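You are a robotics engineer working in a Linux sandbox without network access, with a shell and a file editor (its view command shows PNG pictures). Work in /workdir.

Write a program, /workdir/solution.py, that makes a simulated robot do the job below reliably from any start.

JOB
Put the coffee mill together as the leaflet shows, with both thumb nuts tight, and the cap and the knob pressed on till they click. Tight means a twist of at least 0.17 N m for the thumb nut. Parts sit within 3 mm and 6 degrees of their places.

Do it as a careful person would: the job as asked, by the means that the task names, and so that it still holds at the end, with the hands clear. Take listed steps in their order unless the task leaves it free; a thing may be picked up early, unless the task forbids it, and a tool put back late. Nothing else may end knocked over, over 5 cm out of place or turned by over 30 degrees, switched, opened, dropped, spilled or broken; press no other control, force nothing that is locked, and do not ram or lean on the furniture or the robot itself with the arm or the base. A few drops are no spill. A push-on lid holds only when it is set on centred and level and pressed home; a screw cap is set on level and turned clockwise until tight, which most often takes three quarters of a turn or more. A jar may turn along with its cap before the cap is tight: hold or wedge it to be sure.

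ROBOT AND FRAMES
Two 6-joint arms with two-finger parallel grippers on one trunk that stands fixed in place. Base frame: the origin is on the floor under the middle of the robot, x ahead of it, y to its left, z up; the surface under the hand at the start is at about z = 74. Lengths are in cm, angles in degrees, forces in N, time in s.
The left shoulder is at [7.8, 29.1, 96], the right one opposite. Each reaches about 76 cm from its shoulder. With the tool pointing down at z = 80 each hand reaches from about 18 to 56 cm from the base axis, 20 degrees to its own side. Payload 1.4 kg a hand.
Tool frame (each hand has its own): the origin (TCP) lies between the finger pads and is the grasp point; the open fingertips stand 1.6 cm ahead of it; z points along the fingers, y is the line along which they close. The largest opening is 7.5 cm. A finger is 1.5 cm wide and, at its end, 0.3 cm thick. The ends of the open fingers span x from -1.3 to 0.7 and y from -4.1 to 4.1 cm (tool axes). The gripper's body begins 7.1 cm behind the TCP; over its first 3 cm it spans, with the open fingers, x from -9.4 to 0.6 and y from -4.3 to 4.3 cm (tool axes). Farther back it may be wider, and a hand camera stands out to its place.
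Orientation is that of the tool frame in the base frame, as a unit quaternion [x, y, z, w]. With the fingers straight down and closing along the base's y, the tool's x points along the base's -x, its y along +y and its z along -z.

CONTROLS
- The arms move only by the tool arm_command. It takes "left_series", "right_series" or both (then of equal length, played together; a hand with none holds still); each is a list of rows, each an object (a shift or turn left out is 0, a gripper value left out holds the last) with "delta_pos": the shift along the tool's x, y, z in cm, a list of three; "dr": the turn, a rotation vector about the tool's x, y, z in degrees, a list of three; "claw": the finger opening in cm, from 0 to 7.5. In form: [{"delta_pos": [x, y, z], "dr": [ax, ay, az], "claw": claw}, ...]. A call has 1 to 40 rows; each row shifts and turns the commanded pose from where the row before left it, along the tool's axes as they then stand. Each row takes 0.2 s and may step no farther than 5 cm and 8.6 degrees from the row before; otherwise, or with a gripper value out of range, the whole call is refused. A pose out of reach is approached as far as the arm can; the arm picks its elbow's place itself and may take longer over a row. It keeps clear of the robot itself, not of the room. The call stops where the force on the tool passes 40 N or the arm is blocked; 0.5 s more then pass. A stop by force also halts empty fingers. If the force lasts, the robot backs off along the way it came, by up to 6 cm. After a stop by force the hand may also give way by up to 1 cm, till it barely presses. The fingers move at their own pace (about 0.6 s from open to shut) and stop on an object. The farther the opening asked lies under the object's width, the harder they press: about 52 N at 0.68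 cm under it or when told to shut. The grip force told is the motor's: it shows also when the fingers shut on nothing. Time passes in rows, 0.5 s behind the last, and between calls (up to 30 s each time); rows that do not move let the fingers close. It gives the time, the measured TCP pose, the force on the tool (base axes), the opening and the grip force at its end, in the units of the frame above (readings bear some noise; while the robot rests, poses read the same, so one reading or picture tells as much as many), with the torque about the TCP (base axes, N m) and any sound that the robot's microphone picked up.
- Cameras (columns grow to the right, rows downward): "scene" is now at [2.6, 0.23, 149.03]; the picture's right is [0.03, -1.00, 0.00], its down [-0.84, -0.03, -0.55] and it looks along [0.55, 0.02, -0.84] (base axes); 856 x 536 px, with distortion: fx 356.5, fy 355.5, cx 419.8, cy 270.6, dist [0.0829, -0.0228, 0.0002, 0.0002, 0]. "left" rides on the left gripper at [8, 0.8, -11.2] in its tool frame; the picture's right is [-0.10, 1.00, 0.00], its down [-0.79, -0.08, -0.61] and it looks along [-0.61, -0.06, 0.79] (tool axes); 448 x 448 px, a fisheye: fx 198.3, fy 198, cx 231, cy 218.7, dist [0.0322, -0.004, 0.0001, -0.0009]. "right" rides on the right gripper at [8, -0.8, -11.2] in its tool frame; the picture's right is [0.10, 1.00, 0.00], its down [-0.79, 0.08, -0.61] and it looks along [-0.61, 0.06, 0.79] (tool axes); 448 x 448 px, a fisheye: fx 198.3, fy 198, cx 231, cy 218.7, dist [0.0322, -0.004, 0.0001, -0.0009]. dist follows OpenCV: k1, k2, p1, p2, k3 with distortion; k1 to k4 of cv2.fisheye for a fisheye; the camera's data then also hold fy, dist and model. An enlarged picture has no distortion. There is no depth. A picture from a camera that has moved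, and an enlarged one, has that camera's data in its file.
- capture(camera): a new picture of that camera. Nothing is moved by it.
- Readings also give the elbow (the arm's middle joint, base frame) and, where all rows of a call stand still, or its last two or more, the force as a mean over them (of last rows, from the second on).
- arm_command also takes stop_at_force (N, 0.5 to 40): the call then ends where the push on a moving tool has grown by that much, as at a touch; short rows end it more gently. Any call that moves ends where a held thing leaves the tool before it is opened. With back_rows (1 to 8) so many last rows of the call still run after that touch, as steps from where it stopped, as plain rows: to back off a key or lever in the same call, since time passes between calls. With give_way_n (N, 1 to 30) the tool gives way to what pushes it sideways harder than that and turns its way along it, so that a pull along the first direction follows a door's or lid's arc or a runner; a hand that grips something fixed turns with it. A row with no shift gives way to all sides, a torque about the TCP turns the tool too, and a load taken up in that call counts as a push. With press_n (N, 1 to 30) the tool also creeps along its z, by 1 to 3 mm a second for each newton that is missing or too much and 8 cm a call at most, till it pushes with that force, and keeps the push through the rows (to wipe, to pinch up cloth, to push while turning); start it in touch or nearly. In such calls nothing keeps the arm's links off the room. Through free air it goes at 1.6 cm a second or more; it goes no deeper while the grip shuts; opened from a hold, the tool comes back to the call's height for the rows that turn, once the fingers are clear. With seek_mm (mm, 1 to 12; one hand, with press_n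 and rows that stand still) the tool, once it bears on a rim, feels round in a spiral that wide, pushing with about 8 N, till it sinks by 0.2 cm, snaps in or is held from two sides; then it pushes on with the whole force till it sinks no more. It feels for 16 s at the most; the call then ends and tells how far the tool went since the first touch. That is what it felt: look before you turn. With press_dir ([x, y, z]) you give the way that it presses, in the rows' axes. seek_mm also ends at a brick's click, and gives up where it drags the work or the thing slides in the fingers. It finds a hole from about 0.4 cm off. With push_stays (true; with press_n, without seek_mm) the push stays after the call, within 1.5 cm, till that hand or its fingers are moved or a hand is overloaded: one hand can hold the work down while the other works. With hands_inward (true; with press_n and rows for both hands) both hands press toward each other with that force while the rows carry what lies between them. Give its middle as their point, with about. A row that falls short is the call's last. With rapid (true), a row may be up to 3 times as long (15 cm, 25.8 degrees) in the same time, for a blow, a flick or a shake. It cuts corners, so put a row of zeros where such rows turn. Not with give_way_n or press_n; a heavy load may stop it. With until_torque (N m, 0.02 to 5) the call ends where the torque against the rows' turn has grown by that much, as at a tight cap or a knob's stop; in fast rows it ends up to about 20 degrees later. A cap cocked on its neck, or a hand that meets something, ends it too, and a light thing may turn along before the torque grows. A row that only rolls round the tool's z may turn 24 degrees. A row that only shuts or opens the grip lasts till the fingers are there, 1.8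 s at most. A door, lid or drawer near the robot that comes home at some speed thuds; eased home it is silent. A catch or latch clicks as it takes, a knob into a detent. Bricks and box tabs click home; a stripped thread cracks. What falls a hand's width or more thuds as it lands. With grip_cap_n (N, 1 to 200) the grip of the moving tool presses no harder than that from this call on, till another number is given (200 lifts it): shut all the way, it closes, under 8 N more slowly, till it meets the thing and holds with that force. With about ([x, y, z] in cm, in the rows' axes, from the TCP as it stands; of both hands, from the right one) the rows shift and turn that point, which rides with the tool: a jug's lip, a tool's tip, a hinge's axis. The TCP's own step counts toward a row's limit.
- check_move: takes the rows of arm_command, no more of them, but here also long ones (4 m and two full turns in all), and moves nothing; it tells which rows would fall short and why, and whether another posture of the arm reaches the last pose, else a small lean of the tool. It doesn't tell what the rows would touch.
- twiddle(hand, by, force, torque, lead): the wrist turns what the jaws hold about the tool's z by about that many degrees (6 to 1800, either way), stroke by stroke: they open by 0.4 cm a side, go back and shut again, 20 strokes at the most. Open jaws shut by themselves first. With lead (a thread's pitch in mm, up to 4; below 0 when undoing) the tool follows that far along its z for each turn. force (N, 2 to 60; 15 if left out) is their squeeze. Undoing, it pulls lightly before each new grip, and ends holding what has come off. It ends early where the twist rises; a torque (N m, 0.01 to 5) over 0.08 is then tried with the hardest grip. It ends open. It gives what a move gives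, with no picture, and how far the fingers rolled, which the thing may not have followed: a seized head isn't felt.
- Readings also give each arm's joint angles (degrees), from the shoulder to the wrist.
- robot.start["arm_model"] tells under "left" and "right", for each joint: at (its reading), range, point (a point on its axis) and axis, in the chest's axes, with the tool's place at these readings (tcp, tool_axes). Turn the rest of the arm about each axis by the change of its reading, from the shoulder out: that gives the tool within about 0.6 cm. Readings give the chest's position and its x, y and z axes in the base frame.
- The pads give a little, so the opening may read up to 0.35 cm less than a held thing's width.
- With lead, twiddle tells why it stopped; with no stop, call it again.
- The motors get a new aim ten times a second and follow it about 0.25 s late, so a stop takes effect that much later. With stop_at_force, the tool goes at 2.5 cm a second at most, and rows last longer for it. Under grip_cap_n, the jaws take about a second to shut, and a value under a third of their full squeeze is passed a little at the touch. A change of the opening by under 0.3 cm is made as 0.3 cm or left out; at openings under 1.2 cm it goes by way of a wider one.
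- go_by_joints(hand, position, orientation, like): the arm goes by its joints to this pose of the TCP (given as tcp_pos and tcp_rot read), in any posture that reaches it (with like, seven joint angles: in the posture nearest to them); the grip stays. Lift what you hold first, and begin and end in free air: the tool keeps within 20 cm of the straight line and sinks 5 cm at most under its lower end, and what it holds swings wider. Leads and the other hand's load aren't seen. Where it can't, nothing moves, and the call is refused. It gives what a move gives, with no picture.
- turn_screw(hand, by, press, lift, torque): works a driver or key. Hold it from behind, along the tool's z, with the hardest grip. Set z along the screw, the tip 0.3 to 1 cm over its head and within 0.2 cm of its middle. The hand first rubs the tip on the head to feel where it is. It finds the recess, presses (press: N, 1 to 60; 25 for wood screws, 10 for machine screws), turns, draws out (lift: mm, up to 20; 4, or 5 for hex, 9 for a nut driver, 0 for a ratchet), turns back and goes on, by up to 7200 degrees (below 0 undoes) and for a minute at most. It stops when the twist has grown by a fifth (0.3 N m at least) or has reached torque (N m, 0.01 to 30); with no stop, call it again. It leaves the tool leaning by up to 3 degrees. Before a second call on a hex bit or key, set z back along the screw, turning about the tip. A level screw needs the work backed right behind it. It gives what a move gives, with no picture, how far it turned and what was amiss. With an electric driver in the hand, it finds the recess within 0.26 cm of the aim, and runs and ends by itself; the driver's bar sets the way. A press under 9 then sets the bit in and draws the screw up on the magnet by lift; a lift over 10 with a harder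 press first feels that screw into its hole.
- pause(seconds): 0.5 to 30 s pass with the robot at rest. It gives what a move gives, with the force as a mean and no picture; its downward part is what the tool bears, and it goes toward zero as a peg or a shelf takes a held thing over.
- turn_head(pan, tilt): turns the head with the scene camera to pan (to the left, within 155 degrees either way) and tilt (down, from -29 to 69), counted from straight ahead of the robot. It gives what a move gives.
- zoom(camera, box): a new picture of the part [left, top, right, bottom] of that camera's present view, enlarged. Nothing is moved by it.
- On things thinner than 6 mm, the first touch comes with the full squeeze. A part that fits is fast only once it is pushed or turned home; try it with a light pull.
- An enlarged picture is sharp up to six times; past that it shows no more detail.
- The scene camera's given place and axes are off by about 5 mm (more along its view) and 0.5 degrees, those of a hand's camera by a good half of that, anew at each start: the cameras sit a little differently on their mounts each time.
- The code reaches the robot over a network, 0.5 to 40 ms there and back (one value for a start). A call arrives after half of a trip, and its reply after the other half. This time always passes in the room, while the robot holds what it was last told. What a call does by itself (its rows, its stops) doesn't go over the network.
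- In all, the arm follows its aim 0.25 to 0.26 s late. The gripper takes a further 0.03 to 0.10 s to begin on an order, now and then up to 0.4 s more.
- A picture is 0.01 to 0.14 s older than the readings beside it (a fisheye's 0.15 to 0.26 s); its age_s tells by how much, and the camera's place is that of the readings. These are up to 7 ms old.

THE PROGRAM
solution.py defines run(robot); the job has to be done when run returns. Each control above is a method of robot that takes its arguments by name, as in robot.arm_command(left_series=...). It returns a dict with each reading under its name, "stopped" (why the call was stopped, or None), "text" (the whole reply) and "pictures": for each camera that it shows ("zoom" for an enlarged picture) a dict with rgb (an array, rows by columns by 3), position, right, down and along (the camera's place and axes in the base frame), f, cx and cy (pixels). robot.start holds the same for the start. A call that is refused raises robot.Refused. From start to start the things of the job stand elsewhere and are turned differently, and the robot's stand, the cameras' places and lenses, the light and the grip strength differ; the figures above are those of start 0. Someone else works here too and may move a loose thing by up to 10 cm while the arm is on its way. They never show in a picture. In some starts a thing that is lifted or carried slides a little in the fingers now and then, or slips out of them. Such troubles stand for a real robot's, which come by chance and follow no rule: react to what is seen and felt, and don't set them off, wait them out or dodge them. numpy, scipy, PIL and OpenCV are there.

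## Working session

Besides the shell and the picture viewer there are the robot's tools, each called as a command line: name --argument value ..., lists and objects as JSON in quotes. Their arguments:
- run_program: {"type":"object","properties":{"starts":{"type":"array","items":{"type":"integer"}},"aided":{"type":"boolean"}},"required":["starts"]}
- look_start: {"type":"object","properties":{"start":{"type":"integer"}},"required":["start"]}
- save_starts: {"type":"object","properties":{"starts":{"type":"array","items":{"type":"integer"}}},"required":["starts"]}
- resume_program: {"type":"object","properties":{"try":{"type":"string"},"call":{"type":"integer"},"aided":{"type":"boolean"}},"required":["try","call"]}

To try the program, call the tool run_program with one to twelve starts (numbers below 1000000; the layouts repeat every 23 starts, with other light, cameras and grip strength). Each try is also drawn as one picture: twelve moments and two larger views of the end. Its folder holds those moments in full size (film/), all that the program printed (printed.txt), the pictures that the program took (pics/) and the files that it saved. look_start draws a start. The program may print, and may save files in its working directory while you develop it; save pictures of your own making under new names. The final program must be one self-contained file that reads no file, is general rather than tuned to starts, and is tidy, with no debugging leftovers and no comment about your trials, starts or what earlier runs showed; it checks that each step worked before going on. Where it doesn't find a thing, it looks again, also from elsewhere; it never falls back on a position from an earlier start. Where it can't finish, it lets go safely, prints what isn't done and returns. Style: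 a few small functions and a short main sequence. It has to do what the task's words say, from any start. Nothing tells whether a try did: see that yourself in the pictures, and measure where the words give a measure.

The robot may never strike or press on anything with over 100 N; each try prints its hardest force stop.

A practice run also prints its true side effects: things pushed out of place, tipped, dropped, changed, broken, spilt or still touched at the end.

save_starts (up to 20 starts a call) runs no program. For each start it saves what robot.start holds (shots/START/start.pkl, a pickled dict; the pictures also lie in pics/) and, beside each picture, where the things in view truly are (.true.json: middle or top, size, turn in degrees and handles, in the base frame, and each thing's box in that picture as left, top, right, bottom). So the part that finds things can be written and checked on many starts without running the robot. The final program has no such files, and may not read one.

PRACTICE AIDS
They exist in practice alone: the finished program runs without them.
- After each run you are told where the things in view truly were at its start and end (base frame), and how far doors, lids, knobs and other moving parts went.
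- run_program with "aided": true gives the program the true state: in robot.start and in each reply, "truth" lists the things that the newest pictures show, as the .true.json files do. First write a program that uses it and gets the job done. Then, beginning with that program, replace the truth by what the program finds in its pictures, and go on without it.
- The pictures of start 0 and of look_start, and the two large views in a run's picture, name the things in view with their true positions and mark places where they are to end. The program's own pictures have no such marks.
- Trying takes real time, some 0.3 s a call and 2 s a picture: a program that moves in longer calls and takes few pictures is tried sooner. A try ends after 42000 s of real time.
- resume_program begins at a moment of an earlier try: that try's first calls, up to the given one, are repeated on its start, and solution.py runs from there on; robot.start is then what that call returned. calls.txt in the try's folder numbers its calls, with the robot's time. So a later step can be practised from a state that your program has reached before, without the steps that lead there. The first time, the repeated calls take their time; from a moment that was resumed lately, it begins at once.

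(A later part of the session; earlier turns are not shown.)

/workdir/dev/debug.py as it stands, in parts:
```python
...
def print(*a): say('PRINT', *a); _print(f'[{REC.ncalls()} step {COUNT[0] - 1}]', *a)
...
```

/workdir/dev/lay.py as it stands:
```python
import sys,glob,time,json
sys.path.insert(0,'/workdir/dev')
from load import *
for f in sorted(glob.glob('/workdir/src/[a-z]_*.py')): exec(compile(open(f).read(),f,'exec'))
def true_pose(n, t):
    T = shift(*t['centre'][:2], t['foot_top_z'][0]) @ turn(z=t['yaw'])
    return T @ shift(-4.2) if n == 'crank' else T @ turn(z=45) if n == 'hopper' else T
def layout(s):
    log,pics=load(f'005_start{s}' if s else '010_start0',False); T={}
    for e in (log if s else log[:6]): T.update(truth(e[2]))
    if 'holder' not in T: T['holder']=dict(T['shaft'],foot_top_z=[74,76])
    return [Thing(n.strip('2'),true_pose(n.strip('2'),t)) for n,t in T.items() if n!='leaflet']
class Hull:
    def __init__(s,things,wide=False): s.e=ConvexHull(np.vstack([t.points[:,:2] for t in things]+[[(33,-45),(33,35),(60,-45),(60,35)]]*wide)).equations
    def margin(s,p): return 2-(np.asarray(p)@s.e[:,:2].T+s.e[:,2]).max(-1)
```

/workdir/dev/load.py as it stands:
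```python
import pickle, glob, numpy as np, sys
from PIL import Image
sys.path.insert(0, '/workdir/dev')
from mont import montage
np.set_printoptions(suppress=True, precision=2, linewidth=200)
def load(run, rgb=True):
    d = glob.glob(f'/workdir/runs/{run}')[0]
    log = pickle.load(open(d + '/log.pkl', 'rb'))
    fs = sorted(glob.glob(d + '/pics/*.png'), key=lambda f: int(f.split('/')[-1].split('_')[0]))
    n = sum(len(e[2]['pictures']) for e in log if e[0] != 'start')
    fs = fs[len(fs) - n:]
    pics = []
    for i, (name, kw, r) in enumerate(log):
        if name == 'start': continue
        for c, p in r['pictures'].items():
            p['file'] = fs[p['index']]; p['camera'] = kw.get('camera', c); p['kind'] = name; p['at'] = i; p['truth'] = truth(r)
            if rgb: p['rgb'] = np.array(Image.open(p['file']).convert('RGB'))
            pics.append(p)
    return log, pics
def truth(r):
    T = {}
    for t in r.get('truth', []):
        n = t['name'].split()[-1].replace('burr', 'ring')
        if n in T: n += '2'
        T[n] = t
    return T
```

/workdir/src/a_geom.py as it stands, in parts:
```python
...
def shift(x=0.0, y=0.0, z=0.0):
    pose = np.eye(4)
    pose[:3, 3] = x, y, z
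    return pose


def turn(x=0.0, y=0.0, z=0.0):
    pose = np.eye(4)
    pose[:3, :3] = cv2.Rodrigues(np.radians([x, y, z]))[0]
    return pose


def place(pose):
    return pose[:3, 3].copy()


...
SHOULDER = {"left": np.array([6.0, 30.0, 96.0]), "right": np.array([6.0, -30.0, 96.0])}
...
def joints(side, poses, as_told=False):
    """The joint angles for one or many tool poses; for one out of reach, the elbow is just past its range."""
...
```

```bash
cd /workdir && cat src/f_plan.py; sed -n '/^LIMITS\|^RANGE\|^# ---.*arm/,$p' src/a_geom.py
```

```text
# ---------------------------------------------------------------- how each part is gripped, and where it goes

ROUND = range(0, 360, 15)
LEANS = (-20, -10, 0, 10, 20, 28, 35, 41, 46, 50, 56)
FLAT = (64, 72, 80, 88)  # leans for a part that has fallen on its side


@dataclass
class Grip:
    pose: np.ndarray  # of the tool, in the part's frame
    width: float
    dislike: float
    lying_only: bool = False  # it serves to turn a fallen part round on the table


def grip_pose(point, heading, lean):
    """The tool with the lowest edge of its fingertips level with a point, and their faces about it."""
    slant = np.sin(np.radians(lean))
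    return shift(*point) @ turn(z=heading) @ hand_pose([0.8 * slant - 0.15, 0, 0.6 * abs(slant)], 0, lean)


def grips(point, width, headings=ROUND, dislike=0, leans=LEANS):
    return [Grip(grip_pose(point, heading, lean), width, dislike + abs(lean - 20) / 3) for heading in headings for lean in leans]


GRIPS = {
    "case": [grip for side in ROUND[::6] for grip in grips(carry(turn(z=side), (4.3, 0, DECK - 1.3)), 4.6, (side - 90, side + 90))],
    "shaft": grips((0, 0, 9.2), 0.89, leans=LEANS + FLAT),
    "ring": grips((0, 0, 1.8), 4.03, leans=LEANS + FLAT),
    "hopper": grips((0, 0, 3.2), 1.9, (-30, -15, 0, 15, 30, 150, 165, 180, 195, 210))
    + [grip for end in (0, 180) for angle in (-40, -20, 20, 40)
       for grip in grips(carry(turn(z=end + angle), (3.44, 0, 3.4)), 0.31, [end + angle - 90 * np.sign(angle)], 25)],
    "nut": grips((0, 0, 0.45), 2.35, leans=LEANS + FLAT),
    "lid": grips((0, 0, 0.95), 2.4),
    "spacer": grips((0, 0, 0.12), 1.8, leans=LEANS + FLAT),
    "crank": grips((0, 0, 0.15), 1.78, (0, 180)) + grips((8.21, 0, 1.1), 0.58, dislike=25),
    "cap": grips((0, 0, 0.2), 1.57, leans=LEANS + FLAT),
    "knob": grips((0, 0, 1.7), 2.9, leans=LEANS + FLAT),
    "drawer": grips((0, -4.1, 1.1), 6.29, [90], -3, LEANS[-5:]) + grips((0, 0, 1.6), 5.49, (90, 270), 10)
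    + grips((0, 5.9, 2), 0.33, (0, 180), 25, LEANS[:-4]),
}


def lying_grips(kind, along, height, length=None):
    """Grips across a fallen part, at a place along it and with the fingertips at a height; and grips on its two ends."""
    widths = {0: GRIPS[kind][0].width, 180: GRIPS[kind][0].width, 90: length, 270: length}
    return [Grip(inv(LYING[kind]) @ grip_pose((along, 0, height), heading, lean), width, 20 + abs(lean - 10) / 3, True)
            for heading, width in widths.items() if width for lean in (-30, *LEANS)]


for _kind, *_sizes in [("shaft", 6, 0.1), ("ring", 1.4, 1.2, 2.8), ("nut", 0.8, 0.35, 1.39), ("spacer", 0.5, 0.15, 1.02),
                       ("cap", 0.7, 0.12, 1.77), ("knob", 2.3, 0.7)]:
    GRIPS[_kind] += lying_grips(_kind, *_sizes)


@dataclass
class Seat:
    base: str  # the part that it goes on
    places: list  # in the base's frame
    turns: range  # in which it looks the same
    way: float  # how far it slides to get there
    drop: float = 0  # how far it sinks when it is let go
    twist: float = 0  # by which its turn is tried either way when it does not go on
    lag: float = 0.55  # by which it may trail the hand's aim while it slides
    axes: np.ndarray = field(default_factory=shift)  # in which it slides down z

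    def before(self, distance):
        return shift(*self.axes[:3, 2] * distance)


PIN = 8.21
SHUT = -2.13
SEATS = {
    "shaft": Seat("case", [shift(z=5.4)], ROUND[::6], 4.3),
    "ring": Seat("case", [shift(z=8.15)], ROUND, 10.65, drop=0.25),
    "hopper": Seat("case", [shift(z=DECK) @ turn(z=45)], ROUND[::12], 9.1, twist=1.5),
    "nut": Seat("case", [shift(5, 5, 10.7), shift(-5, -5, 10.7)], ROUND, 0.8),
    "lid": Seat("case", [shift(z=13.92)], ROUND, 4.9),
    "spacer": Seat("case", [shift(z=15.62)], ROUND, 3.2),
    "crank": Seat("shaft", [shift(z=11.23)], ROUND[:1], 2.2, twist=12),
    "cap": Seat("case", [shift(z=18)], ROUND, 0.8),
    "knob": Seat("crank", [shift(PIN, 0, 1.08)], ROUND, 1),
    "drawer": Seat("case", [shift(0, SHUT - 3, 1.38)], ROUND[:1], 8, drop=0.25, lag=1.1, axes=turn(x=90)),
}

# ---------------------------------------------------------------- choosing poses that suit the arms

BODY = np.c_[corners(GRIPPER), np.ones(len(GRIPPER) * 8)].T
FLANKS = np.vstack([np.linspace((x0, side * y0, z0, 1), (x1, side * y1, z1, 1), 6) for side in (1, -1)
                    for x0, y0, z0, x1, y1, z1 in [(-0.6, 3, 1.6, -9, 5.5, -8), (0.7, 3, 1.6, 0.7, 5.5, -8), (2, 3, -10, 9, 2, -10)]]).T
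STAND_FRONT, STAND_TOP, ARM_FOOT = 16.7, 85.9, 6
ACROSS = 78  # the swing at which an arm would meet the other one
ENOUGH = 6


def berth(side, poses):
    """How far (cm) a hand stays from the table, the robot's stand and its own arm's foot."""
    body, flanks = poses[..., :3, :] @ BODY, poses[..., :3:2, :] @ FLANKS
    x, y, z = np.moveaxis(body, -2, 0)
    foot = np.maximum(np.hypot(x - SHOULDER[side][0], y - SHOULDER[side][1]), z - SHOULDER[side][2]) - ARM_FOOT
    stand = [np.maximum(part[..., 0, :] - STAND_FRONT, part[..., -1, :] - STAND_TOP) for part in (body, flanks)]
    return np.min([gaps.min(-1) for gaps in (z - TABLE, foot, *stand)], 0)


def comfort(side, poses):
    """What an arm has to spare at tool poses: degrees at its joints, or fifths of a cm of its berth."""
    q = joints(side, poses)
    spare = np.minimum((q - LOWEST) * [1, 1, 0.5, 1, 1, 1], HIGHEST - q).min(-1)
    spare = np.array(np.minimum(spare, ACROSS + np.sign(SHOULDER[side][1]) * q[..., 0]))
    spare[spare > 0] = np.minimum(spare[spare > 0], 5 * berth(side, poses[spare > 0]))
    return spare


def comforts(side, ways, kind):
    """The least comfort along each of a part's ways (rows) in each of its grips (columns)."""
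    def along(parts):
        tools = parts @ poses
        barred = np.where(parts[..., 2, 2] > 0.7, lying_only, np.abs(tools[..., 2, 1]) > 0.15)
        return (comfort(side, tools) - 999 * barred).min(0)

    poses, lying_only = np.array([grip.pose for grip in GRIPS[kind]]), np.array([grip.lying_only for grip in GRIPS[kind]])
    return np.array([along(way[:, None]) for way in np.array(ways)])


def room(side, q, hand, points):
    """How far an arm, with these blocks for its hand, stays from the points."""
    frames = joint_frames(side, q)
    return min(clearance(blocks, frames[k], points) for blocks, k in ((GRIPPER + hand, 6), (WRIST_SHAPE, 3), (FOREARM_SHAPE, 2)))


def free(side, poses, width, points):
    """Whether an arm keeps clear of the points at these tool poses; its fingertips may come close from above."""
    tips, roots = fingers(width)[::2], fingers(width)[1::2]
    return all(room(side, joints(side, pose), roots, points) > 0.5 and clearance(tips, shift(z=0.7) @ pose, points) > 0.3
               for pose in poses)


def best_way(ways, width, points, least=ENOUGH):
    """The arm and the number of the most comfortable way (a row of tool poses) that is free; or None."""
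    choices = [(spare, side, k) for side in SHOULDER for k, spare in enumerate(comfort(side, ways).min(1)) if spare > least]
    return next(((side, k) for _, side, k in sorted(choices, reverse=True) if free(side, ways[k], width, points)), None)


def opening(grip):
    return min(grip.width + 1.5, 7.5)


def hover(thing, grip):
    """How far the tool has to rise from a grip for its fingertips to be above the thing."""
    return thing.points[:, 2].max() - carry(thing.pose @ grip.pose, [(0.6, 0, 1.6), (-0.6, 0, 1.6)])[:, 2].min() + 0.5


def plan_carry(thing, ways, points, least=ENOUGH):
    """The arm, the grip and the number of the way that suit best to pick a thing up and put it in; or None."""
    choices, blocked = [], set()
    for side in SHOULDER:
        picks, puts = comforts(side, [[thing.pose]], thing.kind), comforts(side, ways, thing.kind)
        values = np.minimum(picks, puts).clip(0, 25) + (picks + puts) / 20 - [grip.dislike for grip in GRIPS[thing.kind]]
        choices += [(values[k, n], side, n, k) for k, n in np.argwhere(np.minimum(picks, puts) > least)]
    for _, side, n, k in sorted(choices, reverse=True):
        grip = GRIPS[thing.kind][n]
        lifts = [shift(z=z) for z in (0, hover(thing, grip) + 2.5, *[9, 15] * (least >= ENOUGH))] @ thing.pose @ grip.pose
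        if (side, n) in blocked or comfort(side, lifts[:2]).min() < least or not free(side, lifts, opening(grip) + 0.6, points):
            blocked.add((side, n))
        elif free(side, np.array(ways[k]) @ grip.pose, grip.width + 0.8, points):
            return side, grip, k


def pickable(thing, others):
    return plan_carry(thing, [[thing.pose]], points_of(others, thing), 1) is not None


def free_spots(thing, others, table):
    """Poses in which a thing could rest on the table among the others, and the room (cm) around each."""
    rest = LYING[thing.kind] if lying(thing) else np.eye(4)
    spots = np.array([standing(x, y, angle) @ rest for x in range(26, 62, 3) for y in range(-57, 58, 3)
                      if table.margin([x, y]) > 2 for angle in ROUND[::2]])
    outlines = (spots[:, :2, :3] @ corners(thing.model)[::3].T + spots[:, :2, 3:]).swapaxes(1, 2)
    gaps = KDTree(points_of(others)[:, :2]).query(outlines, distance_upper_bound=6)[0]
    gaps = np.minimum(gaps, table.margin(outlines)).min(1).clip(0, 6)
    return spots[gaps > 2], gaps[gaps > 2]


def plan_stopover(thing, ways, others, mill, barred, table):
    """A spot in no other part's way, from which a part gets onto a mill in one more move or else two; and the plan for it."""
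    def ease_of(spots, ends):
        both = np.array([np.minimum(comforts(side, spots[:, None], thing.kind), comforts(side, ends, thing.kind).max(0))
                         for side in SHOULDER])
        return np.where(both > 0, both.clip(0, 20) - [grip.dislike for grip in GRIPS[thing.kind]], -999).max((0, 2))

    spots, gaps = free_spots(thing, [*others, mill, *barred], table)
    values = 3 * gaps - 0.2 * norm(spots[:, :3, 3] - place(thing.pose), axis=1) + ease_of(spots, [[thing.pose]])
    later = [mill] + [other for other in others if other.kind != "case"]
    waiting = [other for other in later if other.kind in SEATS and pickable(other, later)]
    for _ in range(2):
        totals = values + ease_of(spots, ways)
        order = np.argsort(-totals)[:min(700, np.sum(totals > -500))]
        for spot in spots[order[::len(order) // 100 + 1]]:
            moved = Thing(thing.kind, spot)
            if plan_carry(moved, ways, points_of(later)) and all(pickable(other, [moved, *later]) for other in waiting):
                plan = plan_carry(thing, [[spot]], points_of(others)) or plan_carry(thing, [[spot]], points_of(others), 1)
                if plan:
                    return spot, plan
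        onward = free_spots(thing, [mill], table)[0]
        ways = onward[np.argsort(-ease_of(onward, ways))[:200:5], None]
    raise Trouble(f"no arm can bring the {thing.kind} to its place")


# ---------------------------------------------------------------- ways through free air


def raised(side, q, hand, level):
    """A posture like this one, with the hand's blocks above a level if the arm reaches that high."""
    pose = tool_pose(side, q)
    rise = level - carry(pose, corners(GRIPPER + hand))[:, 2].min()
    return q if rise <= 0 else joints(side, shift(z=rise) @ pose).clip(LOWEST + 4, HIGHEST - 4)


def through(side, postures, pace):
    """A smooth row of postures, so many cm apart, that passes close by the given ones."""
    tips = np.array([place(tool_pose(side, q)) for q in postures])
    ways = np.r_[0, np.cumsum(np.maximum(np.abs(np.diff(postures, axis=0)).max(1) / 2, norm(np.diff(tips, axis=0), axis=1)))]
    stops = np.linspace(0, ways[-1], int(ways[-1] / pace) + 2)
    path = np.pad(np.transpose([np.interp(stops, ways, angles) for angles in np.transpose(postures)]), ((1, 3), (0, 0)), "edge")
    return ndimage.convolve1d(path, [0.3, 0.4, 0.3], 0)


def cheapest_path(end, sizes, toll):
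    """The cells of a grid, from its origin to an end, with the least sum of toll times way (A*); or None."""
    queue, done = [(0, 0, [(0, 0, 0)])], set()
    while queue:
        _, cost, path = heapq.heappop(queue)
        if path[-1] == end:
            return path
        if path[-1] not in done:
            done.add(path[-1])
            for step in itertools.product((0, 1), (-1, 0, 1), (-1, 0, 1)):
                cell = tuple(map(sum, zip(path[-1], step)))
                if cell not in done and cell[0] <= end[0] and toll(*cell) < np.inf:
                    total = cost + toll(*cell) * norm(sizes * step)
                    heapq.heappush(queue, (total + 3 * norm(sizes * cell - sizes * end), total, [*path, cell]))


def route(side, start, goal, hand, points, loaded):
    """Postures from one to another that keep clear by rising or drawing in. A load goes upright, low and slowly."""
    def posture(k, inward, rise):
        q, up = np.linspace(start, goal, count + 1)[k], np.linspace(first[2], last[2] - [0, 0, 0, 2 * rises], count + 1)[k]
        pose = tool_pose(side, q)
        righting = loaded * np.degrees(np.cross(pose[:3, :3] @ up[:3], [0, 0, 1]))
        way = carry(turn(z=q[0]), (-3.5 * inward, 0, up[3] + 2 * rise - pose[2, 3]))
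        return joints(side, nudged(pose, np.r_[way, righting]))

    @functools.cache
    def toll(k, inward, rise):
        if not (-2 <= inward <= 6 and TABLE < first[2, 3] + 2 * rise < max(first[2, 3], last[2, 3], TABLE + 32) + 4):
            return np.inf
        wanted = posture(k, inward, rise)
        q = wanted.clip(LOWEST + 2, HIGHEST - 2)
        height, free_room = spare(q)
        dislike = height / 3 + norm(q - wanted) if loaded else max(9 - height, 0) / 2
        return 1 + 4 * (3 - free_room)**2 + dislike if free_room > least else np.inf

    def spare(q):
        pose = tool_pose(side, q)
        height = carry(pose, outermost)[:, 2].min() - TABLE
        return height, min(room(side, q, hand, points), berth(side, pose), height)

    first, last, outermost = tool_pose(side, start), tool_pose(side, goal), corners(hand)
    count, rises = len(through(side, np.linspace(start, goal, 8), 3.5)) - 5, round((last[2, 3] - first[2, 3]) / 2)
    least = min(spare(start)[1], spare(goal)[1], 1) - 0.2
    path = cheapest_path((count, 0, rises), np.array([3.5, 3.5, 2]), toll)
    if not path:
        raise Trouble(f"the {side} arm finds no free way")
    between = [posture(*cell).clip(LOWEST + 2, HIGHEST - 2) for cell in path[1:-1]]
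    return through(side, [start, *between, goal], 1.5 if loaded else 3.2)


def viewpoint(side, target, aside, lean, reach):
    """A tool pose high over the table, within a reach of the shoulder, from which the hand's camera sees a point."""
    away, heading = norm(target[:2] - SHOULDER[side][:2]), outward(side, target)
    swing = np.clip(heading - aside * 0.15, -100, 100)
    poses = np.array([hand_pose(carry(standing(*SHOULDER[side][:2], swing), (out, 0, target[2] - TABLE + 9)), heading + aside, lean)
                      for out in np.arange(max(min(reach, away - 6), 30), 15, -2)])
    return poses[np.argmax(comfort(side, poses) > ENOUGH + 4)]


# ---------------------------------------------------------------- choosing where to build the mill


def seated(kind):
    """A part as it is to sit on the case."""
    if kind == "case":
        return Thing(kind, np.eye(4))
    return Thing(kind, seated(SEATS[kind].base).pose @ SEATS[kind].places[0])


def mill_before(kind, site):
    """The mill as it will stand at a site when a part's turn has come."""
    return Thing("case", site, [seated(earlier) for earlier in list(SEATS)[:list(SEATS).index(kind)]])


def open_places(mill, kind):
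    """The places for a kind of part that are still empty."""
    taken = [place(part.pose) for part in mill.parts if part.kind == kind]
    return sorted(SEATS[kind].places, key=lambda spot: sum(norm(place(spot) - at) for at in taken))[len(taken):]


def ways_in(kind, base, places):
    """For each of the places on a base, and each turn: a part's pose when it is home, and before it slides there."""
    seat = SEATS[kind]
    return np.array([[base @ seat.before(distance) @ spot @ turn(z=angle) for distance in (0, seat.way + 1.5)]
                     for spot in places for angle in seat.turns])


def clear_of(poses, width, *kinds):
    """Which of these tool poses, in the case's frame, keep the hand clear of some of the mill's parts."""
    hand, points = fingers(width) + GRIPPER, np.vstack([seated(kind).points for kind in kinds])
    points = points[points[:, 2] > DECK + 1]
    return np.reshape([clearance(hand, pose, points) > 0.6 for pose in poses.reshape(-1, 4, 4)], poses.shape[:-2])


STROKES = np.array([[grip_pose((0, 0, 0.4), -heading, lean) for heading in range(0, 360, 10)] for lean in (20, 10, 30, 0, 40)])
STROKE_FREE = clear_of(shift(5, 5, 10) @ STROKES, 3.3, "shaft", "hopper")
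PINCHES = np.array([[hand_pose((PIN, 0, 2), heading, 90) @ turn(z=roll) @ shift(0.4, 0, 1.3 - back) for back in (0, 4.5)]
                    for roll in (90, -90) for heading in range(40, 321, 10)])
PINCHES = PINCHES[clear_of(seated("crank").pose @ PINCHES, 7, "case", "hopper", "lid", "shaft", "cap").all(1)]
PUSHES = np.array([[hand_pose((0, SHUT - 6.06 - out, 3.2), heading, lean) @ shift(0.55) for out in (0, 4.5)]
                   for heading in (90, 75, 105, 60, 120) for lean in (42, 38)])
DRAWER_LANE = box((-3.5, 3.5), (-21, -6), (0, 6))


def stroke_lengths(side, nut):
    """For a nut whose -x -y side is the shaft's: the degrees that a stroke can turn from each of its starts."""
    usable = (comfort(side, nut @ shift(z=2) @ STROKES) > ENOUGH) & STROKE_FREE
    return 10 * (usable[:, (np.arange(36)[:, None] + np.arange(19)) % 36].cumprod(-1).sum(-1) - 1)


def workable(site, points, least):
    """Whether every step can be done on a mill that stands there, among these points that stay."""
    def held(kind):
        ways = ways_in(kind, site @ seated(SEATS[kind].base).pose, SEATS[kind].places)[:2]
        usual = np.array([grip.pose for grip in GRIPS[kind] if grip.dislike < 8])
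        return (ways[:, None] @ usual[:, None]).reshape(-1, 2, 4, 4), GRIPS[kind][0].width + 1

    return clearance(DRAWER_LANE, site, points) > 1 and all(
        best_way(*work, points, least)
        for work in [(site @ PUSHES, 1), (site @ seated("crank").pose @ PINCHES, 7), *map(held, ("drawer", "crank", "hopper", "knob"))])


def swept(case, spot, thing):
    """How far a thing stays from the case while that slides to a spot and turns there."""
    points = thing.points[::7]
    points = points[points[:, 2] < TABLE + DECK + 2]
    stops = np.linspace(0, 1, 10)[:, None, None] * carry(inv(case.pose), [*spot, TABLE])
    sliding = np.abs(carry(inv(case.pose), points) - stops[1:])[..., :2].max(-1).min() - 6.8
    return min(sliding, norm(points[:, :2] - spot, axis=1).min() - 9.6)


def choose_site(case, loose, fixed, table):
    """The workable pose of the case that costs the least time for sliding it, clearing its way and turning the nuts."""
    stuck = [thing for thing in loose if thing.kind == "shaft" or not pickable(thing, [case, *loose, *fixed])]
    sites, costs = [standing(*place(case.pose)[:2], yaw(case.pose))], [0]
    for spot in itertools.product(range(32, 58, 2), range(-44, 24, 2)):
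        if table.margin(spot) > 8.5 and all(swept(case, spot, thing) > 1.5 for thing in fixed + stuck):
            extra = sum(swept(case, spot, thing) < 1.5 or norm(SHOULDER[nearer(place(thing.pose))][:2] - spot) > 56 for thing in loose)
            for angle in range(0, 360, 10):
                if max(comfort(side, standing(*spot, angle) @ PUSHES).min(1).max() for side in SHOULDER) > ENOUGH:
                    sites.append(standing(*spot, angle))
                    costs.append(40 + 40 * extra + norm(gap(case.pose, sites[-1]) * [4, 4, 0, 0, 0, 0.6], 1))
    for half in 0, 180:
        nuts = np.array(sites) @ turn(z=half) @ SEATS["nut"].places[0]
        costs += 15000 / np.clip([max(stroke_lengths(side, nut).max() for side in SHOULDER) - 30 for nut in nuts], 1, None)
    shaft = next(thing for thing in loose if thing.kind == "shaft")
    for least, k in itertools.product((ENOUGH + 6, ENOUGH + 2), np.argsort(costs)):
        if costs[k] < 3000 and workable(sites[k], points_of(fixed), least):
            if plan_carry(shaft, ways_in("shaft", sites[k], SEATS["shaft"].places), Thing("case", sites[k]).points):
                return sites[k]
    raise Trouble("there is no place on the table where the arms can build the mill")


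def nearer(point):
    return "left" if point[1] > 0 else "right"


def slide_way(start, site):
    slid = nudged(start, gap(start, site) * [1, 1, 0, 0, 0, 0])
    return np.array([start, *line(start, slid, 1), *line(slid, site, 2)])


def plan_slide(case, site, points):
    """The arm and the grip that slide and turn the case farthest towards the site, and the poses that it passes."""
    way, choices = slide_way(case.pose, site), []
    for side in SHOULDER:
        for grip, spare in zip(GRIPS["case"], np.minimum.accumulate(comforts(side, way[:, None], "case")).T):
            if spare[1] > 2:
                count = np.sum(spare >= min(spare[1], ENOUGH))
                choices.append((3 * count + min(spare[count - 1], 20) - grip.dislike, side, grip, way[:count]))
    for _, side, grip, poses in sorted(choices, key=lambda choice: -choice[0]):
        if free(side, poses[::2] @ grip.pose, grip.width, around(points[points[:, 2] > TABLE + 5], 1)):
            return side, grip, poses
    raise Trouble("no arm can move the case")


# ---------------------------------------------------------------- the arms' kinematics

SHOULDER = {"left": np.array([6.0, 30.0, 96.0]), "right": np.array([6.0, -30.0, 96.0])}
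UPPER_ARM, FOREARM, FOREARM_KINK, WRIST_LINK = 26.4, 25.224, 13.8, 7.4
WRIST_TO_TCP = shift(4.4, 0, 16.63)
LOWEST, HIGHEST = np.array([[-120, -40, 28, -88, -88, -118], [120, 118, 170, 85, 88, 118]])
ERRORS = {side: np.zeros(12) for side in SHOULDER}  # of the six joint readings and the shoulder's pose; learnt by looking


def footing(side, as_told):
    """An arm's joint offsets and its shoulder's pose: the true ones, or those that the robot reckons with."""
    errors = ERRORS[side] * (not as_told)
    return errors[:6], shift(*SHOULDER[side] + errors[6:9]) @ turn(*errors[9:])


def joint_frames(side, q, as_told=False):
    """The frames of the six joints, and last the tool's."""
    offsets, shoulder = footing(side, as_told)
    q = q + offsets
    links = [shoulder @ turn(z=q[0]), shift(x=2) @ turn(y=q[1]),
             shift(z=UPPER_ARM) @ turn(y=q[2] - FOREARM_KINK), shift(z=FOREARM) @ turn(y=q[3] + FOREARM_KINK),
             shift(z=WRIST_LINK) @ turn(x=q[4]), turn(z=q[5]), WRIST_TO_TCP]
    return list(itertools.accumulate(links, np.matmul))


def tool_pose(side, q, as_told=False):
    return joint_frames(side, q, as_told)[-1]


def joints(side, poses, as_told=False):
    """The joint angles for one or many tool poses; for one out of reach, the elbow is just past its range."""
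    offsets, shoulder = footing(side, as_told)
    poses, straightest = inv(shoulder) @ poses, 1 if as_told else 0.97
    x, y, z = np.moveaxis(poses[..., :3, :] @ inv(WRIST_TO_TCP)[:, 3], -1, 0)
    swing, (along, across, upward) = np.arctan2(y, x), np.moveaxis(poses[..., :3, :3], (-2, -1), (0, 1))
    ahead, aside = np.cos(swing) * along + np.sin(swing) * across, np.cos(swing) * across - np.sin(swing) * along
    pitch = np.arctan2(ahead[2], upward[2]) % (2 * np.pi)
    out, up = np.hypot(x, y) - 2 - WRIST_LINK * np.sin(pitch), z - WRIST_LINK * np.cos(pitch)
    bend = np.arccos(np.clip((out**2 + up**2 - UPPER_ARM**2 - FOREARM**2) / (2 * UPPER_ARM * FOREARM), -1, straightest))
    lift = np.arctan2(out, up) - np.arctan2(FOREARM * np.sin(bend), UPPER_ARM + FOREARM * np.cos(bend))
    angles = [swing, lift, bend, pitch - lift - bend, -np.arcsin(aside[2].clip(-1, 1)), np.arctan2(aside[0], aside[1])]
    return np.degrees(np.stack(angles, -1)) + [0, 0, FOREARM_KINK, -FOREARM_KINK, 0, 0] - offsets


def jacobian(side, q):
    """The tool's shift (cm) and turn (degrees) for one degree of each joint."""
    *frames, tool = joint_frames(side, q)
    axes = np.array([frame[:3, k] for frame, k in zip(frames, (2, 1, 1, 1, 0, 2))])
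    levers = place(tool) - [place(frame) for frame in frames]
    return np.c_[np.radians(np.cross(axes, levers)), axes].T


def hand_pose(point, heading, lean):
    """The tool with its fingertips at a point, closing level, and leaning from straight down towards a heading."""
    return shift(*point) @ turn(z=heading) @ turn(y=180 - lean) @ shift(z=-1.6)


def outward(side, point):
    return bearing(np.asarray(point)[:2] - SHOULDER[side][:2])
```

```bash
cd /workdir && cat > tmp/oor.py <<'E'
import sys,glob; sys.path.insert(0,'/workdir/dev')
from lay import *
for run in sorted(glob.glob('/workdir/runs/'+sys.argv[1])):
    n=0; seen=set()
    try: L=pickle.load(open(run+'/log.pkl','rb'))
    except Exception as e: continue
    for name,kw,r in L:
        if name not in('note','start'): n+=1
        if name=='arm_command' and ('out of reach' in r['text'] or r['stopped']):
            s='left' if 'left_series' in kw else 'right'
            t=[l for l in r['text'].split('\n') if 'out of reach' in l]
            t=(t[0].split('can:')[1][:170] if t else '')+' '+str(r['stopped'] or '')
            key=t[:50]
            if key in seen: continue
            seen.add(key); print(run[-12:],n,s[0],len(kw[s+'_series']),t,r[s+'_joint angles'])
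E
python tmp/oor.py '039*'; python tmp/oor.py '037*'
```

```text
039_start207 97 l 30  row 25 (row 25: joint 4 at its end (1 is at the shoulder); short by 1.5 cm and 4.0 degrees)  [20.0, 52.9, 0.0, 40.6, 87.2, 88.5, 1.2]
039_start210 511 l 32  row 27 (row 27: joint 4 at its end (1 is at the shoulder); short by 1.7 cm and 5.0 degrees)  [29.5, 53.1, 0.0, 40.6, 87.0, 89.8, -1.4]
039_start215 79 l 30  row 25 (row 25: joint 4 at its end (1 is at the shoulder); short by 0.9 cm and 2.0 degrees)  [24.0, 53.1, 0.0, 39.5, 85.3, 89.9, -1.8]
039_start215 145 l 31  row 26 (row 26: joint 4 at its end (1 is at the shoulder); short by 0.9 cm and 2.0 degrees)  [24.1, 53.0, 0.0, 39.7, 85.3, 89.9, -1.8]
/039_start78 36 l 33  row 28 (row 28: joint 4 at its end (1 is at the shoulder); short by 1.7 cm and 4.0 degrees)  [38.6, 54.0, 0.0, 39.0, 87.7, 89.4, -0.8]
/039_start81 59 l 40  stopped in row 22 (left hand): the held thing left the tool; the commanded pose is now the measured one [13.7, 10.5, 0.0, 139.1, 9.7, 91.0, 5.1]
/039_start81 158 l 7  stopped in row 7 (left hand): the held thing left the tool; the commanded pose is now the measured one [-13.7, 47.4, 0.0, 78.1, 29.9, 57.1, -48.6]
/037_start47 88 r 2  stopped in row 1 (right hand): the force on the tool passed its limit at 44 N (the readings are from after the stop); the commanded pose is now the measured one [32.5, 52.3, 0.0, 69.9, 3.9, 104.5, 8.2]
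/037_start47 131 r 10  stopped in row 8 (right hand): the held thing left the tool; the commanded pose is now the measured one [19.6, 9.7, 0.0, 116.3, 9.9, 80.9, -14.4]
/037_start54 175 l 6  stopped in row 5 (left hand): the held thing left the tool; the commanded pose is now the measured one [23.0, 14.7, 0.0, 135.6, 16.2, 115.7, 63.4]
/037_start56 57 r 10  stopped in row 10 (right hand): the force on the tool passed its limit at 40 N (the readings are from after the stop); the commanded pose is now the measured one [22.6, 15.6, 0.0, 116.7, 40.6, 72.9, -70.5]
/037_start57 611 l 9  stopped in row 8 (left hand): the held thing left the tool; the commanded pose is now the measured one [-11.7, 26.7, 0.0, 116.0, 51.4, 101.8, -40.6]
```

```bash
cd /workdir && cat dev/lay.py; cat > tmp/t7.py <<'E'
import sys; sys.path.insert(0,'/workdir/dev')
from lay import *
run,c=sys.argv[1],int(sys.argv[2])
n=0; aim={}
def P(r,s):
    p=shift(*r[s+'_tcp_pos']); p[:3,:3]=Rotation.from_quat(r[s+'_tcp_rot']).as_matrix(); return p
for name,kw,r in pickle.load(open(f'/workdir/runs/{run}/log.pkl','rb')):
    if name=='start':
        aim={s:P(r,s) for s in SHOULDER}
        print([ (j['range']) for j in r['arm_model']['left']['joints']] if 'joints' in r['arm_model']['left'] else r['arm_model']['left'].keys())
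    if name not in('note','start'): n+=1
    if name=='arm_command':
        s='left' if 'left_series' in kw else 'right'
        for k,row in enumerate(kw[s+'_series']):
            aim[s]=aim[s]@shift(*row.get('delta_pos',[0,0,0]))@turn(*row.get('dr',[0,0,0]))
            if n==c and k>18: print(k+1,place(aim[s]).round(1),joints(s,aim[s],True).round(1))
        if n==c: print(r['text'][:900]); print(joints(s,P(r,s),True).round(1)); break
E
python tmp/t7.py 039_start78 36
```

```text
import sys,glob,time,json
sys.path.insert(0,'/workdir/dev')
from load import *
for f in sorted(glob.glob('/workdir/src/[a-z]_*.py')): exec(compile(open(f).read(),f,'exec'))
def true_pose(n, t):
    T = shift(*t['centre'][:2], t['foot_top_z'][0]) @ turn(z=t['yaw'])
    return T @ shift(-4.2) if n == 'crank' else T @ turn(z=45) if n == 'hopper' else T
def layout(s):
    log,pics=load(f'005_start{s}' if s else '010_start0',False); T={}
    for e in (log if s else log[:6]): T.update(truth(e[2]))
    if 'holder' not in T: T['holder']=dict(T['shaft'],foot_top_z=[74,76])
    return [Thing(n.strip('2'),true_pose(n.strip('2'),t)) for n,t in T.items() if n!='leaflet']
class Hull:
    def __init__(s,things,wide=False): s.e=ConvexHull(np.vstack([t.points[:,:2] for t in things]+[[(33,-45),(33,35),(60,-45),(60,35)]]*wide)).equations
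    def margin(s,p): return 2-(np.asarray(p)@s.e[:,:2].T+s.e[:,2]).max(-1)
dict_keys(['at', 'range', 'point', 'axis', 'slides', 'tcp', 'tool_axes'])
20 [42.1 21.4 95.5] [-13.3  34.7  65.2  81.8   0.4   0.6]
21 [42.6 18.4 95.2] [-17.6  38.1  60.5  82.9   0.4   0.6]
22 [42.7 15.4 94.4] [-21.5  41.1  57.3  83.    0.4   0.7]
23 [42.5 12.5 93.4] [-25.5  44.   54.5  83.    0.5   0.7]
24 [42.3  9.5 92.7] [-29.3  47.   50.7  83.    0.5   0.8]
25 [42.4  6.4 92.4] [-32.9  50.1  45.7  83.    0.6   0.8]
26 [41.7  3.9 92.1] [-36.   52.9  41.   84.5   0.6   0.8]
27 [40.3  2.8 92.2] [-38.3  55.1  37.2  88.3   0.6   0.9]
28 [38.2  2.8 92.5] [-40.   56.9  34.   94.2   0.6   0.9]
29 [36.2  3.1 93.1] [-41.5  58.6  31.  100.6   0.6   0.9]
30 [34.8  3.4 93.5] [-42.6  59.8  28.9 105.    0.6   0.9]
31 [34.2  3.5 93.8] [-43.1  60.3  28.1 106.9   0.6   0.9]
32 [34.2  3.5 93.8] [-43.1  60.3  28.1 106.9   0.6   0.9]
33 [34.2  3.5 93.8] [-43.1  60.3  28.1 106.9   0.6   0.9]
t: 98.4
left_tcp_pos: [39.87, 2.8, 92.24]
left_tcp_rot: [0.337, 0.941, -0.003, -0.008]
left_contact_force: [-7.2, 6.8, -2.1]
left_wrist_torque: [-0.08, -0.09, 0.06]
left_grip_width: 7.5
left_grip_force: 0.0
left_joint angles: [38.6, 54.0, 0.0, 39.0, 87.7, 89.4, -0.8]
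left_elbow: [24.31, 15.4, 111.5]
left hand out of reach, approached as far as the arm can: row 28 (row 28: joint 4 at its end (1 is at the shoulder); short by 1.7 cm and 4.0 degrees)
right_tcp_pos: [10.19, -50.74, 100.98]
right_tcp_rot: [0.614, 0.734, -0.185, 0.223]
right_contact_force: [-0.1, -0.5, 0.6]
right_wrist_torque: [-0.02, 0.04, -0.03]
right_grip_width: 7.5
right_grip_force: 0.2
right_joint angles: [-78.2, -34.7, 0.0, 125.3, 55.8, 90.8, 1.3]
right_elbow: [3.3, -17.19, 117.68]
left joints allow a turn about the tool's z of: [120.0, -120.0]
chest position: [-0.0, -0.02, 95.99]
chest axes: [[1.0, 0.0, 0.0], [0.0, 1.0, 
[-38.6  54.1  38.9  87.7   0.6   0.8]
```

```bash
cd /workdir && python tmp/t7.py 039_start215 79 | head -14; python dev/calls.py 039_start215 54 82 shaft 2>&1 | cut -c1-200; cat src/g_find.py
```

```text
dict_keys(['at', 'range', 'point', 'axis', 'slides', 'tcp', 'tool_axes'])
20 [44.8 23.6 94.4] [-9.5 40.9 57.6 83.   0.3  2.2]
21 [45.6 20.7 93.5] [-13.4  44.2  53.9  83.    0.2   2. ]
22 [46.5 17.6 93. ] [-17.1  47.5  48.9  83.    0.2   1.9]
23 [47.  14.8 92.7] [-20.5  50.7  43.7  83.8   0.1   1.8]
24 [46.4 12.9 92.6] [-23.1  53.4  39.   86.8   0.    1.7]
25 [44.8 11.9 92.8] [-25.2  55.6  35.2  92.   -0.    1.6]
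26 [42.8 11.5 93.2] [-26.9  57.7  31.6  98.3  -0.1   1.5]
27 [41.4 11.2 93.6] [-28.1  59.1  29.  102.8  -0.1   1.5]
28 [40.8 11.2 93.8] [-28.6  59.7  28.  104.7  -0.1   1.5]
29 [40.8 11.2 93.8] [-28.6  59.7  28.  104.7  -0.1   1.5]
30 [40.8 11.2 93.8] [-28.6  59.7  28.  104.7  -0.1   1.5]
t: 227.7
left_tcp_pos: [46.57, 12.07, 92.57]
54 r 10 [62.5, -19.0, 91.6] [-1, 0, -1] 0.79 
55 see_load shaft 0.63 [63.4, -19.1, 80.6] 79 [0.1, -0.0, 0.0, 0.1, -2.2, 0.4] ('shaft', [63.2, -19.3, 87.2], -101.0, 2)
56 r 16 [53.0, -3.3, 97.5] [-6, -2, -3] 1.98  heard: thud
59 r 32 [9.4, -51.3, 101.2] [0, 0, 0] 1.98 
68 SURVEY
69 l 31 [45.6, 2.0, 96.5] [-2, 1, -1] 7.49 
70 watch case 0.88 [51.7, -0.9, 74.0] -130 [0.2, -0.1, 0.0, -0.2, 0.1, 0.2] ('shaft', [63.1, 0.4, 74.9], -30.0, 96)
72 check_seated shaft 0.27 [53.4, -0.3, 77.9] -117 [1.8, 0.6, -1.6, -2.7, 3.9, 12.6] ('shaft', [63.1, 0.4, 74.9], -30.0, 96)
73 l 31 [8.8, 51.9, 101.9] [1, 0, 1] 7.49 
74 r 30 [45.7, -4.4, 96.2] [-3, -1, -1] 7.49 
75 watch case 0.93 [51.6, -0.8, 74.0] -131 [0.0, 0.1, 0.0, 0.1, -0.0, -0.8] ('shaft', [63.1, 0.4, 74.9], -30.0, 96)
77 check_seated shaft 0.16 [52.0, 0.3, 80.1] -127 [0.4, 1.1, 0.7, -3.5, -0.0, 4.2] ('shaft', [63.1, 0.4, 74.9], -30.0, 96)
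78 r 30 [9.3, -51.2, 101.2] [0, 0, -1] 7.49 
79 l 30 [46.6, 12.1, 92.6] [2, -1, 0] 7.49  left hand out of reach, approached as far as the arm can: row 25 (row 25: joint 4 at its end (1 is at the shou
81 l 28 [8.6, 52.0, 101.9] [1, 0, 1] 7.49 
# ---------------------------------------------------------------- finding things on the table


def overview(robot, skew):
    """One large picture of the table, put together from six enlarged ones of the head's camera."""
    robot.turn_head(pan=0, tilt=58)
    pose = camera_pose(robot.capture(camera="scene")["pictures"]["scene"])
    whole = {"rgb": np.zeros((840, 2020, 3), np.uint8), "f": 1000, "cx": 1010, "cy": 430}
    for x, y in itertools.product((-0.66, 0.66, 0), (-0.21, 0.19)):
        tile = zoom(robot, "scene", pose, carry(pose, [[x, y - 0.235, 1], [x, y + 0.235, 1]]))
        warp = lens_matrix(whole) @ (inv(pose) @ camera_pose(tile))[:3, :3] @ inv(lens_matrix(tile))
        cv2.warpPerspective(tile["rgb"], warp, (2020, 840), whole["rgb"], borderMode=cv2.BORDER_TRANSPARENT)
    return Picture(whole, skew @ pose)


def lens_matrix(data):
    return np.array([[data["f"], 0, data["cx"]], [0, data["f"], data["cy"]], [0, 0, 1]])


def silhouette(picture, shapes, low=(0, 0), size=None):
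    """The pixels that the shapes cover, in the whole picture or in a part of it."""
    canvas = np.zeros((picture.size if size is None else size)[::-1], np.uint8)
    for shape, pose in shapes:
        for piece in shape.pieces:
            pixels = 8 * (picture.pixels(carry(pose, piece)) - low)
            cv2.fillConvexPoly(canvas, cv2.convexHull(pixels.astype(np.int32)), 1, shift=3)
    return canvas


def disc(radius):
    return cv2.getStructuringElement(cv2.MORPH_ELLIPSE, (2 * radius + 1,) * 2)


def opened(mask, radius):
    return cv2.morphologyEx(np.uint8(mask), cv2.MORPH_OPEN, disc(radius))


def closed(mask, radius):
    return cv2.morphologyEx(np.uint8(mask), cv2.MORPH_CLOSE, disc(radius))


class Table:
    """The table's top: the smallest rectangle around some points on it."""

    def __init__(self, points):
        self.sides = ConvexHull(cv2.boxPoints(cv2.minAreaRect(np.float32(points)))).equations

    def margin(self, spots):
        return -(np.asarray(spots) @ self.sides[:, :2].T + self.sides[:, 2]).max(-1)


TINTS = {"case": (0.53, 0.3, -0.7), "lid": (0.56, 0.35, -0.8), "drawer": (0.3, 0.36, -0.45), "holder": (0.22, 0.35, -0.2),
         "knob": (0.22, 0.35, 0), "hopper": (0.36, 0.78, -0.85), "nut": (0.37, 0.82, -0.9), "cap": (0.3, 0.7, -0.75),
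         "ring": (0.02, 0, -1.1), "crank": (0.02, 0, -1.35), "shaft": (0.04, 0, -0.7), "spacer": (0.06, 0.1, -0.4),
         "leaflet": (0, 0, 0.3)}  # against the table, as logarithms: red over green, green over blue, and brightness
FOUND = 0.48  # the least rating
TURNS = {"case": range(0, 90, 8), "holder": range(0, 90, 10), "hopper": range(0, 180, 8), "crank": range(0, 360, 8),
         "drawer": range(0, 360, 10), "leaflet": range(-70, 71, 10)}


class View:
    """A picture of the table, with masks of the coloured things, the grey things and the print on it."""

    def __init__(self, picture, table=None):
        self.picture, self.hidden = picture, []
        self.tints = np.log(picture.smooth + 5) @ np.float32([[1, 0, 1 / 3], [-1, 1, 1 / 3], [0, -1, 1 / 3]])
        spots = picture.on_level(np.moveaxis(np.indices(picture.size[::-1])[::-1], 0, -1), TABLE)[..., :2]
        ahead, warmth, light = (np.abs(spots - [48, 0]) < [22, 40]).all(-1), self.tints[..., :2].sum(-1), self.tints[..., 2]
        plain = (steps(light, 0.8) < 0.018) & (steps(warmth, 2) < 0.012)
        warmth -= np.median(warmth[ahead & plain & (warmth < 0.6)])
        regions = cv2.connectedComponents(opened(plain & (np.abs(cv2.blur(warmth, (7, 7))) < 0.11), 5))[1]
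        sizes = np.bincount(regions[ahead], minlength=2)[1:]
        self.table = table or Table(spots[np.isin(regions, 1 + np.flatnonzero(sizes >= 0.15 * sizes.max()))])
        self.open = np.float32(self.table.margin(spots[::4, ::4]) > -1.5).repeat(4, 0).repeat(4, 1) * (spots[..., 0] > 20)
        dark, coloured = cv2.morphologyEx(light, cv2.MORPH_CLOSE, np.ones((70, 70))) - light > 0.9, warmth > 0.42
        grey = closed(dark | (steps(light, 0.8) > 0.04), 4) & ~coloured
        self.masks = {kind: coloured if tint[0] > 0.1 else grey for kind, tint in TINTS.items()}
        self.masks["leaflet"] = opened(closed((steps(light, 0.8) > 0.025) | coloured, 30) * self.open, 50)

    def marks(self, kind):
        """For each pixel: 1 if it may show such a thing, -1 if not, and 0 if it is hidden or off the table."""
        return np.where(self.masks[kind], self.open, -self.open)

    def hide(self, shapes):
        self.open *= 1 - cv2.dilate(silhouette(self.picture, shapes), disc(3))
        self.hidden += shapes

    def stencil(self, thing):
        """Where a thing's box begins in the picture, the pixels of it that the thing covers, and a band around them."""
        pixels = self.picture.pixels(corners(thing.shapes)).clip(-200, self.picture.size + 50)
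        low, high = np.array([pixels.min(0) - 12, pixels.max(0) + 12], int)
        away = cv2.distanceTransform(1 - silhouette(self.picture, thing.shapes, low, high - low), cv2.DIST_L2, 3)
        return low, away == 0, (away > 2) & (away < 11)

    def match(self, thing, marks, reach):
        """Shifts a thing within a reach (pixels) to where its shape suits the marks best, and gives the score."""
        low, inside, band = self.stencil(thing)
        weights = np.float32(inside - band * min(1.0, inside.sum() / (band.sum() + 1)))
        scores = cv2.matchTemplate(cut(marks, low - reach, np.add(inside.shape[::-1], 2 * reach)), weights, cv2.TM_CCORR)
        middle = corners(thing.shapes).mean(0)
        moved = self.picture.on_level(self.picture.pixels(middle) + cv2.minMaxLoc(scores)[3] - reach, middle[2])
        thing.pose = shift(*moved - middle) @ thing.pose
        return scores.max() / min(inside.sum() + 1, 30000)

    def rate(self, thing):
        """Fits a thing to the edges, and tells how well (up to 1) its edges, its shape and its colour agree."""
        marks = self.marks(thing.kind)
        self.match(thing, marks, 10)
        spread = [1, 1, 0.1, 1, 1, 3] if thing.kind == "leaflet" else [0.3, 0.3, 0.02, 0.1, 0.1, 5]
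        fit = locate(thing.model, thing.pose, self.picture, spread, self.hidden)
        thing.pose = fit.pose
        low, inside, band = self.stencil(thing)
        tints, shown, marks = (cut(image, low, inside.shape[::-1]) for image in (self.tints, self.open, marks))
        own, beside = inside & (shown > 0), band & (marks < 0)
        if own.sum() <= 0.3 * inside.sum() or not beside.any():
            return 0
        off = np.median(tints[own], axis=0) - np.median(tints[beside], axis=0) - TINTS[thing.kind]
        shape = (marks[inside].mean() - marks[band].mean()) / 2 * (inside.sum() / own.sum())**0.5
        return (fit.share + shape) / 2 - np.sum((off * [1.6, 0.8, 0.25])**2)

    def candidates(self, kind, rest):
        """Rated things of a kind, at rest in one way, from the patches of marks that look most like that."""
        def good_turns(spot, size=(0, 0)):
            things = [Thing(kind, standing(*spot[:2], angle) @ rest) for angle in turns]
            reach = np.maximum(size, max(self.stencil(things[0])[1].shape)) // 2
            return leading([(self.match(thing, marks, reach), thing) for thing in things], 0.2)

        marks, found = self.marks(kind), []
        own = corners(posed(MODEL[kind], rest))
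        middle, turns = (own.min(0) + own.max(0)) / 2, ROUND if tilt(rest) else TURNS.get(kind, [0])
        rest = shift(*-middle[:2]) @ rest
        for left, top, width, height, area in cv2.connectedComponentsWithStats(opened(marks > 0, 2))[2][1:]:
            spot = self.picture.on_level([left + width / 2, top + height / 2], TABLE + middle[2])
            if area > 0.15 * self.stencil(Thing(kind, standing(*spot[:2]) @ rest))[1].sum():
                found.append(good_turns(spot, [width, height])[0])
        things = [thing for _, rough in leading(found, 0.6)[:4] for _, thing in good_turns(place(rough.pose @ inv(rest)))]
        return [(self.rate(thing), thing) for thing in things]


def leading(scored, within):
    """Those pairs of a score and a thing that come within so much of the best, the best first."""
    scored = sorted(scored, key=lambda pair: -pair[0])
    return [pair for pair in scored if pair[0] > scored[0][0] - within]


def cut(image, low, size):
    return cv2.warpAffine(image, np.c_[np.eye(2), -low], tuple(size))


def steps(image, blur):
    """How steeply an image changes at its sharp edges; soft shadows count for little."""
    steep = np.hypot(*np.gradient(cv2.GaussianBlur(image, (0, 0), blur)))
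    return cv2.morphologyEx(steep, cv2.MORPH_TOPHAT, disc(int(3 + 2 * blur)))


def alike(thing, other):
    change = gap(thing.pose, other.pose)
    return thing.kind == other.kind and norm(change[:3]) < 1.2 and norm(change[3:]) < 45


def find(view, kinds, fallen=False, known=(), doubted=()):
    """The best-rated things of these kinds in a view, which then hides them. Known things stay unless better ones show."""
    rests = [(kind, np.eye(4)) for kind in sorted(set(kinds) - {"shaft"})]
    rests += [(kind, LYING[kind]) for kind in LYING if fallen and kind in kinds]
    rated = [(score - 0.03 * lying(thing) - 0.12 * sum(alike(thing, other) for other in doubted), thing)
             for rest in rests for score, thing in view.candidates(*rest)]
    found, kinds = [], list(kinds)
    for score, thing in leading(rated + [(FOUND + 0.12, thing) for thing in known], 1):
        if score > FOUND and thing.kind in kinds and all(KDTree(other.points).query(thing.points)[0].mean() > 1.2 for other in found):
            found.append(thing)
            kinds.remove(thing.kind)
            view.hide(thing.shapes)
    return found


def face_case(case, pictures):
    """Gives the case the quarter turn with which its edges and its yellow name plate suit the pictures best."""
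    def support(angle, picture):
        fit = locate(case.model, case.pose @ turn(z=angle), picture, [0.5, 0.5, 0.5, 0.5, 0.5, 2])
        points = carry(fit.pose, [(x, -5.82, z) for x in np.linspace(-2, 2, 9) for z in (6.4, 5.6)])
        pixels = picture.pixels(points).astype(int)
        if len(in_sight(points, place(picture.pose), posed(case.model, fit.pose))) < len(points) or (pixels % picture.size != pixels).any():
            return fit.count * (fit.share - 0.4)
        plate, wood = np.median((np.log(picture.smooth[pixels[:, 1], pixels[:, 0]] + 5) @ [-1, 2, -1]).reshape(-1, 2), axis=0)
        return fit.count * (fit.share - 0.4 + np.clip(plate - wood - 0.35, -0.1, 0.3))

    case.pose = case.pose @ turn(z=max(ROUND[::6], key=lambda angle: sum(support(angle, picture) for picture in pictures)))
```

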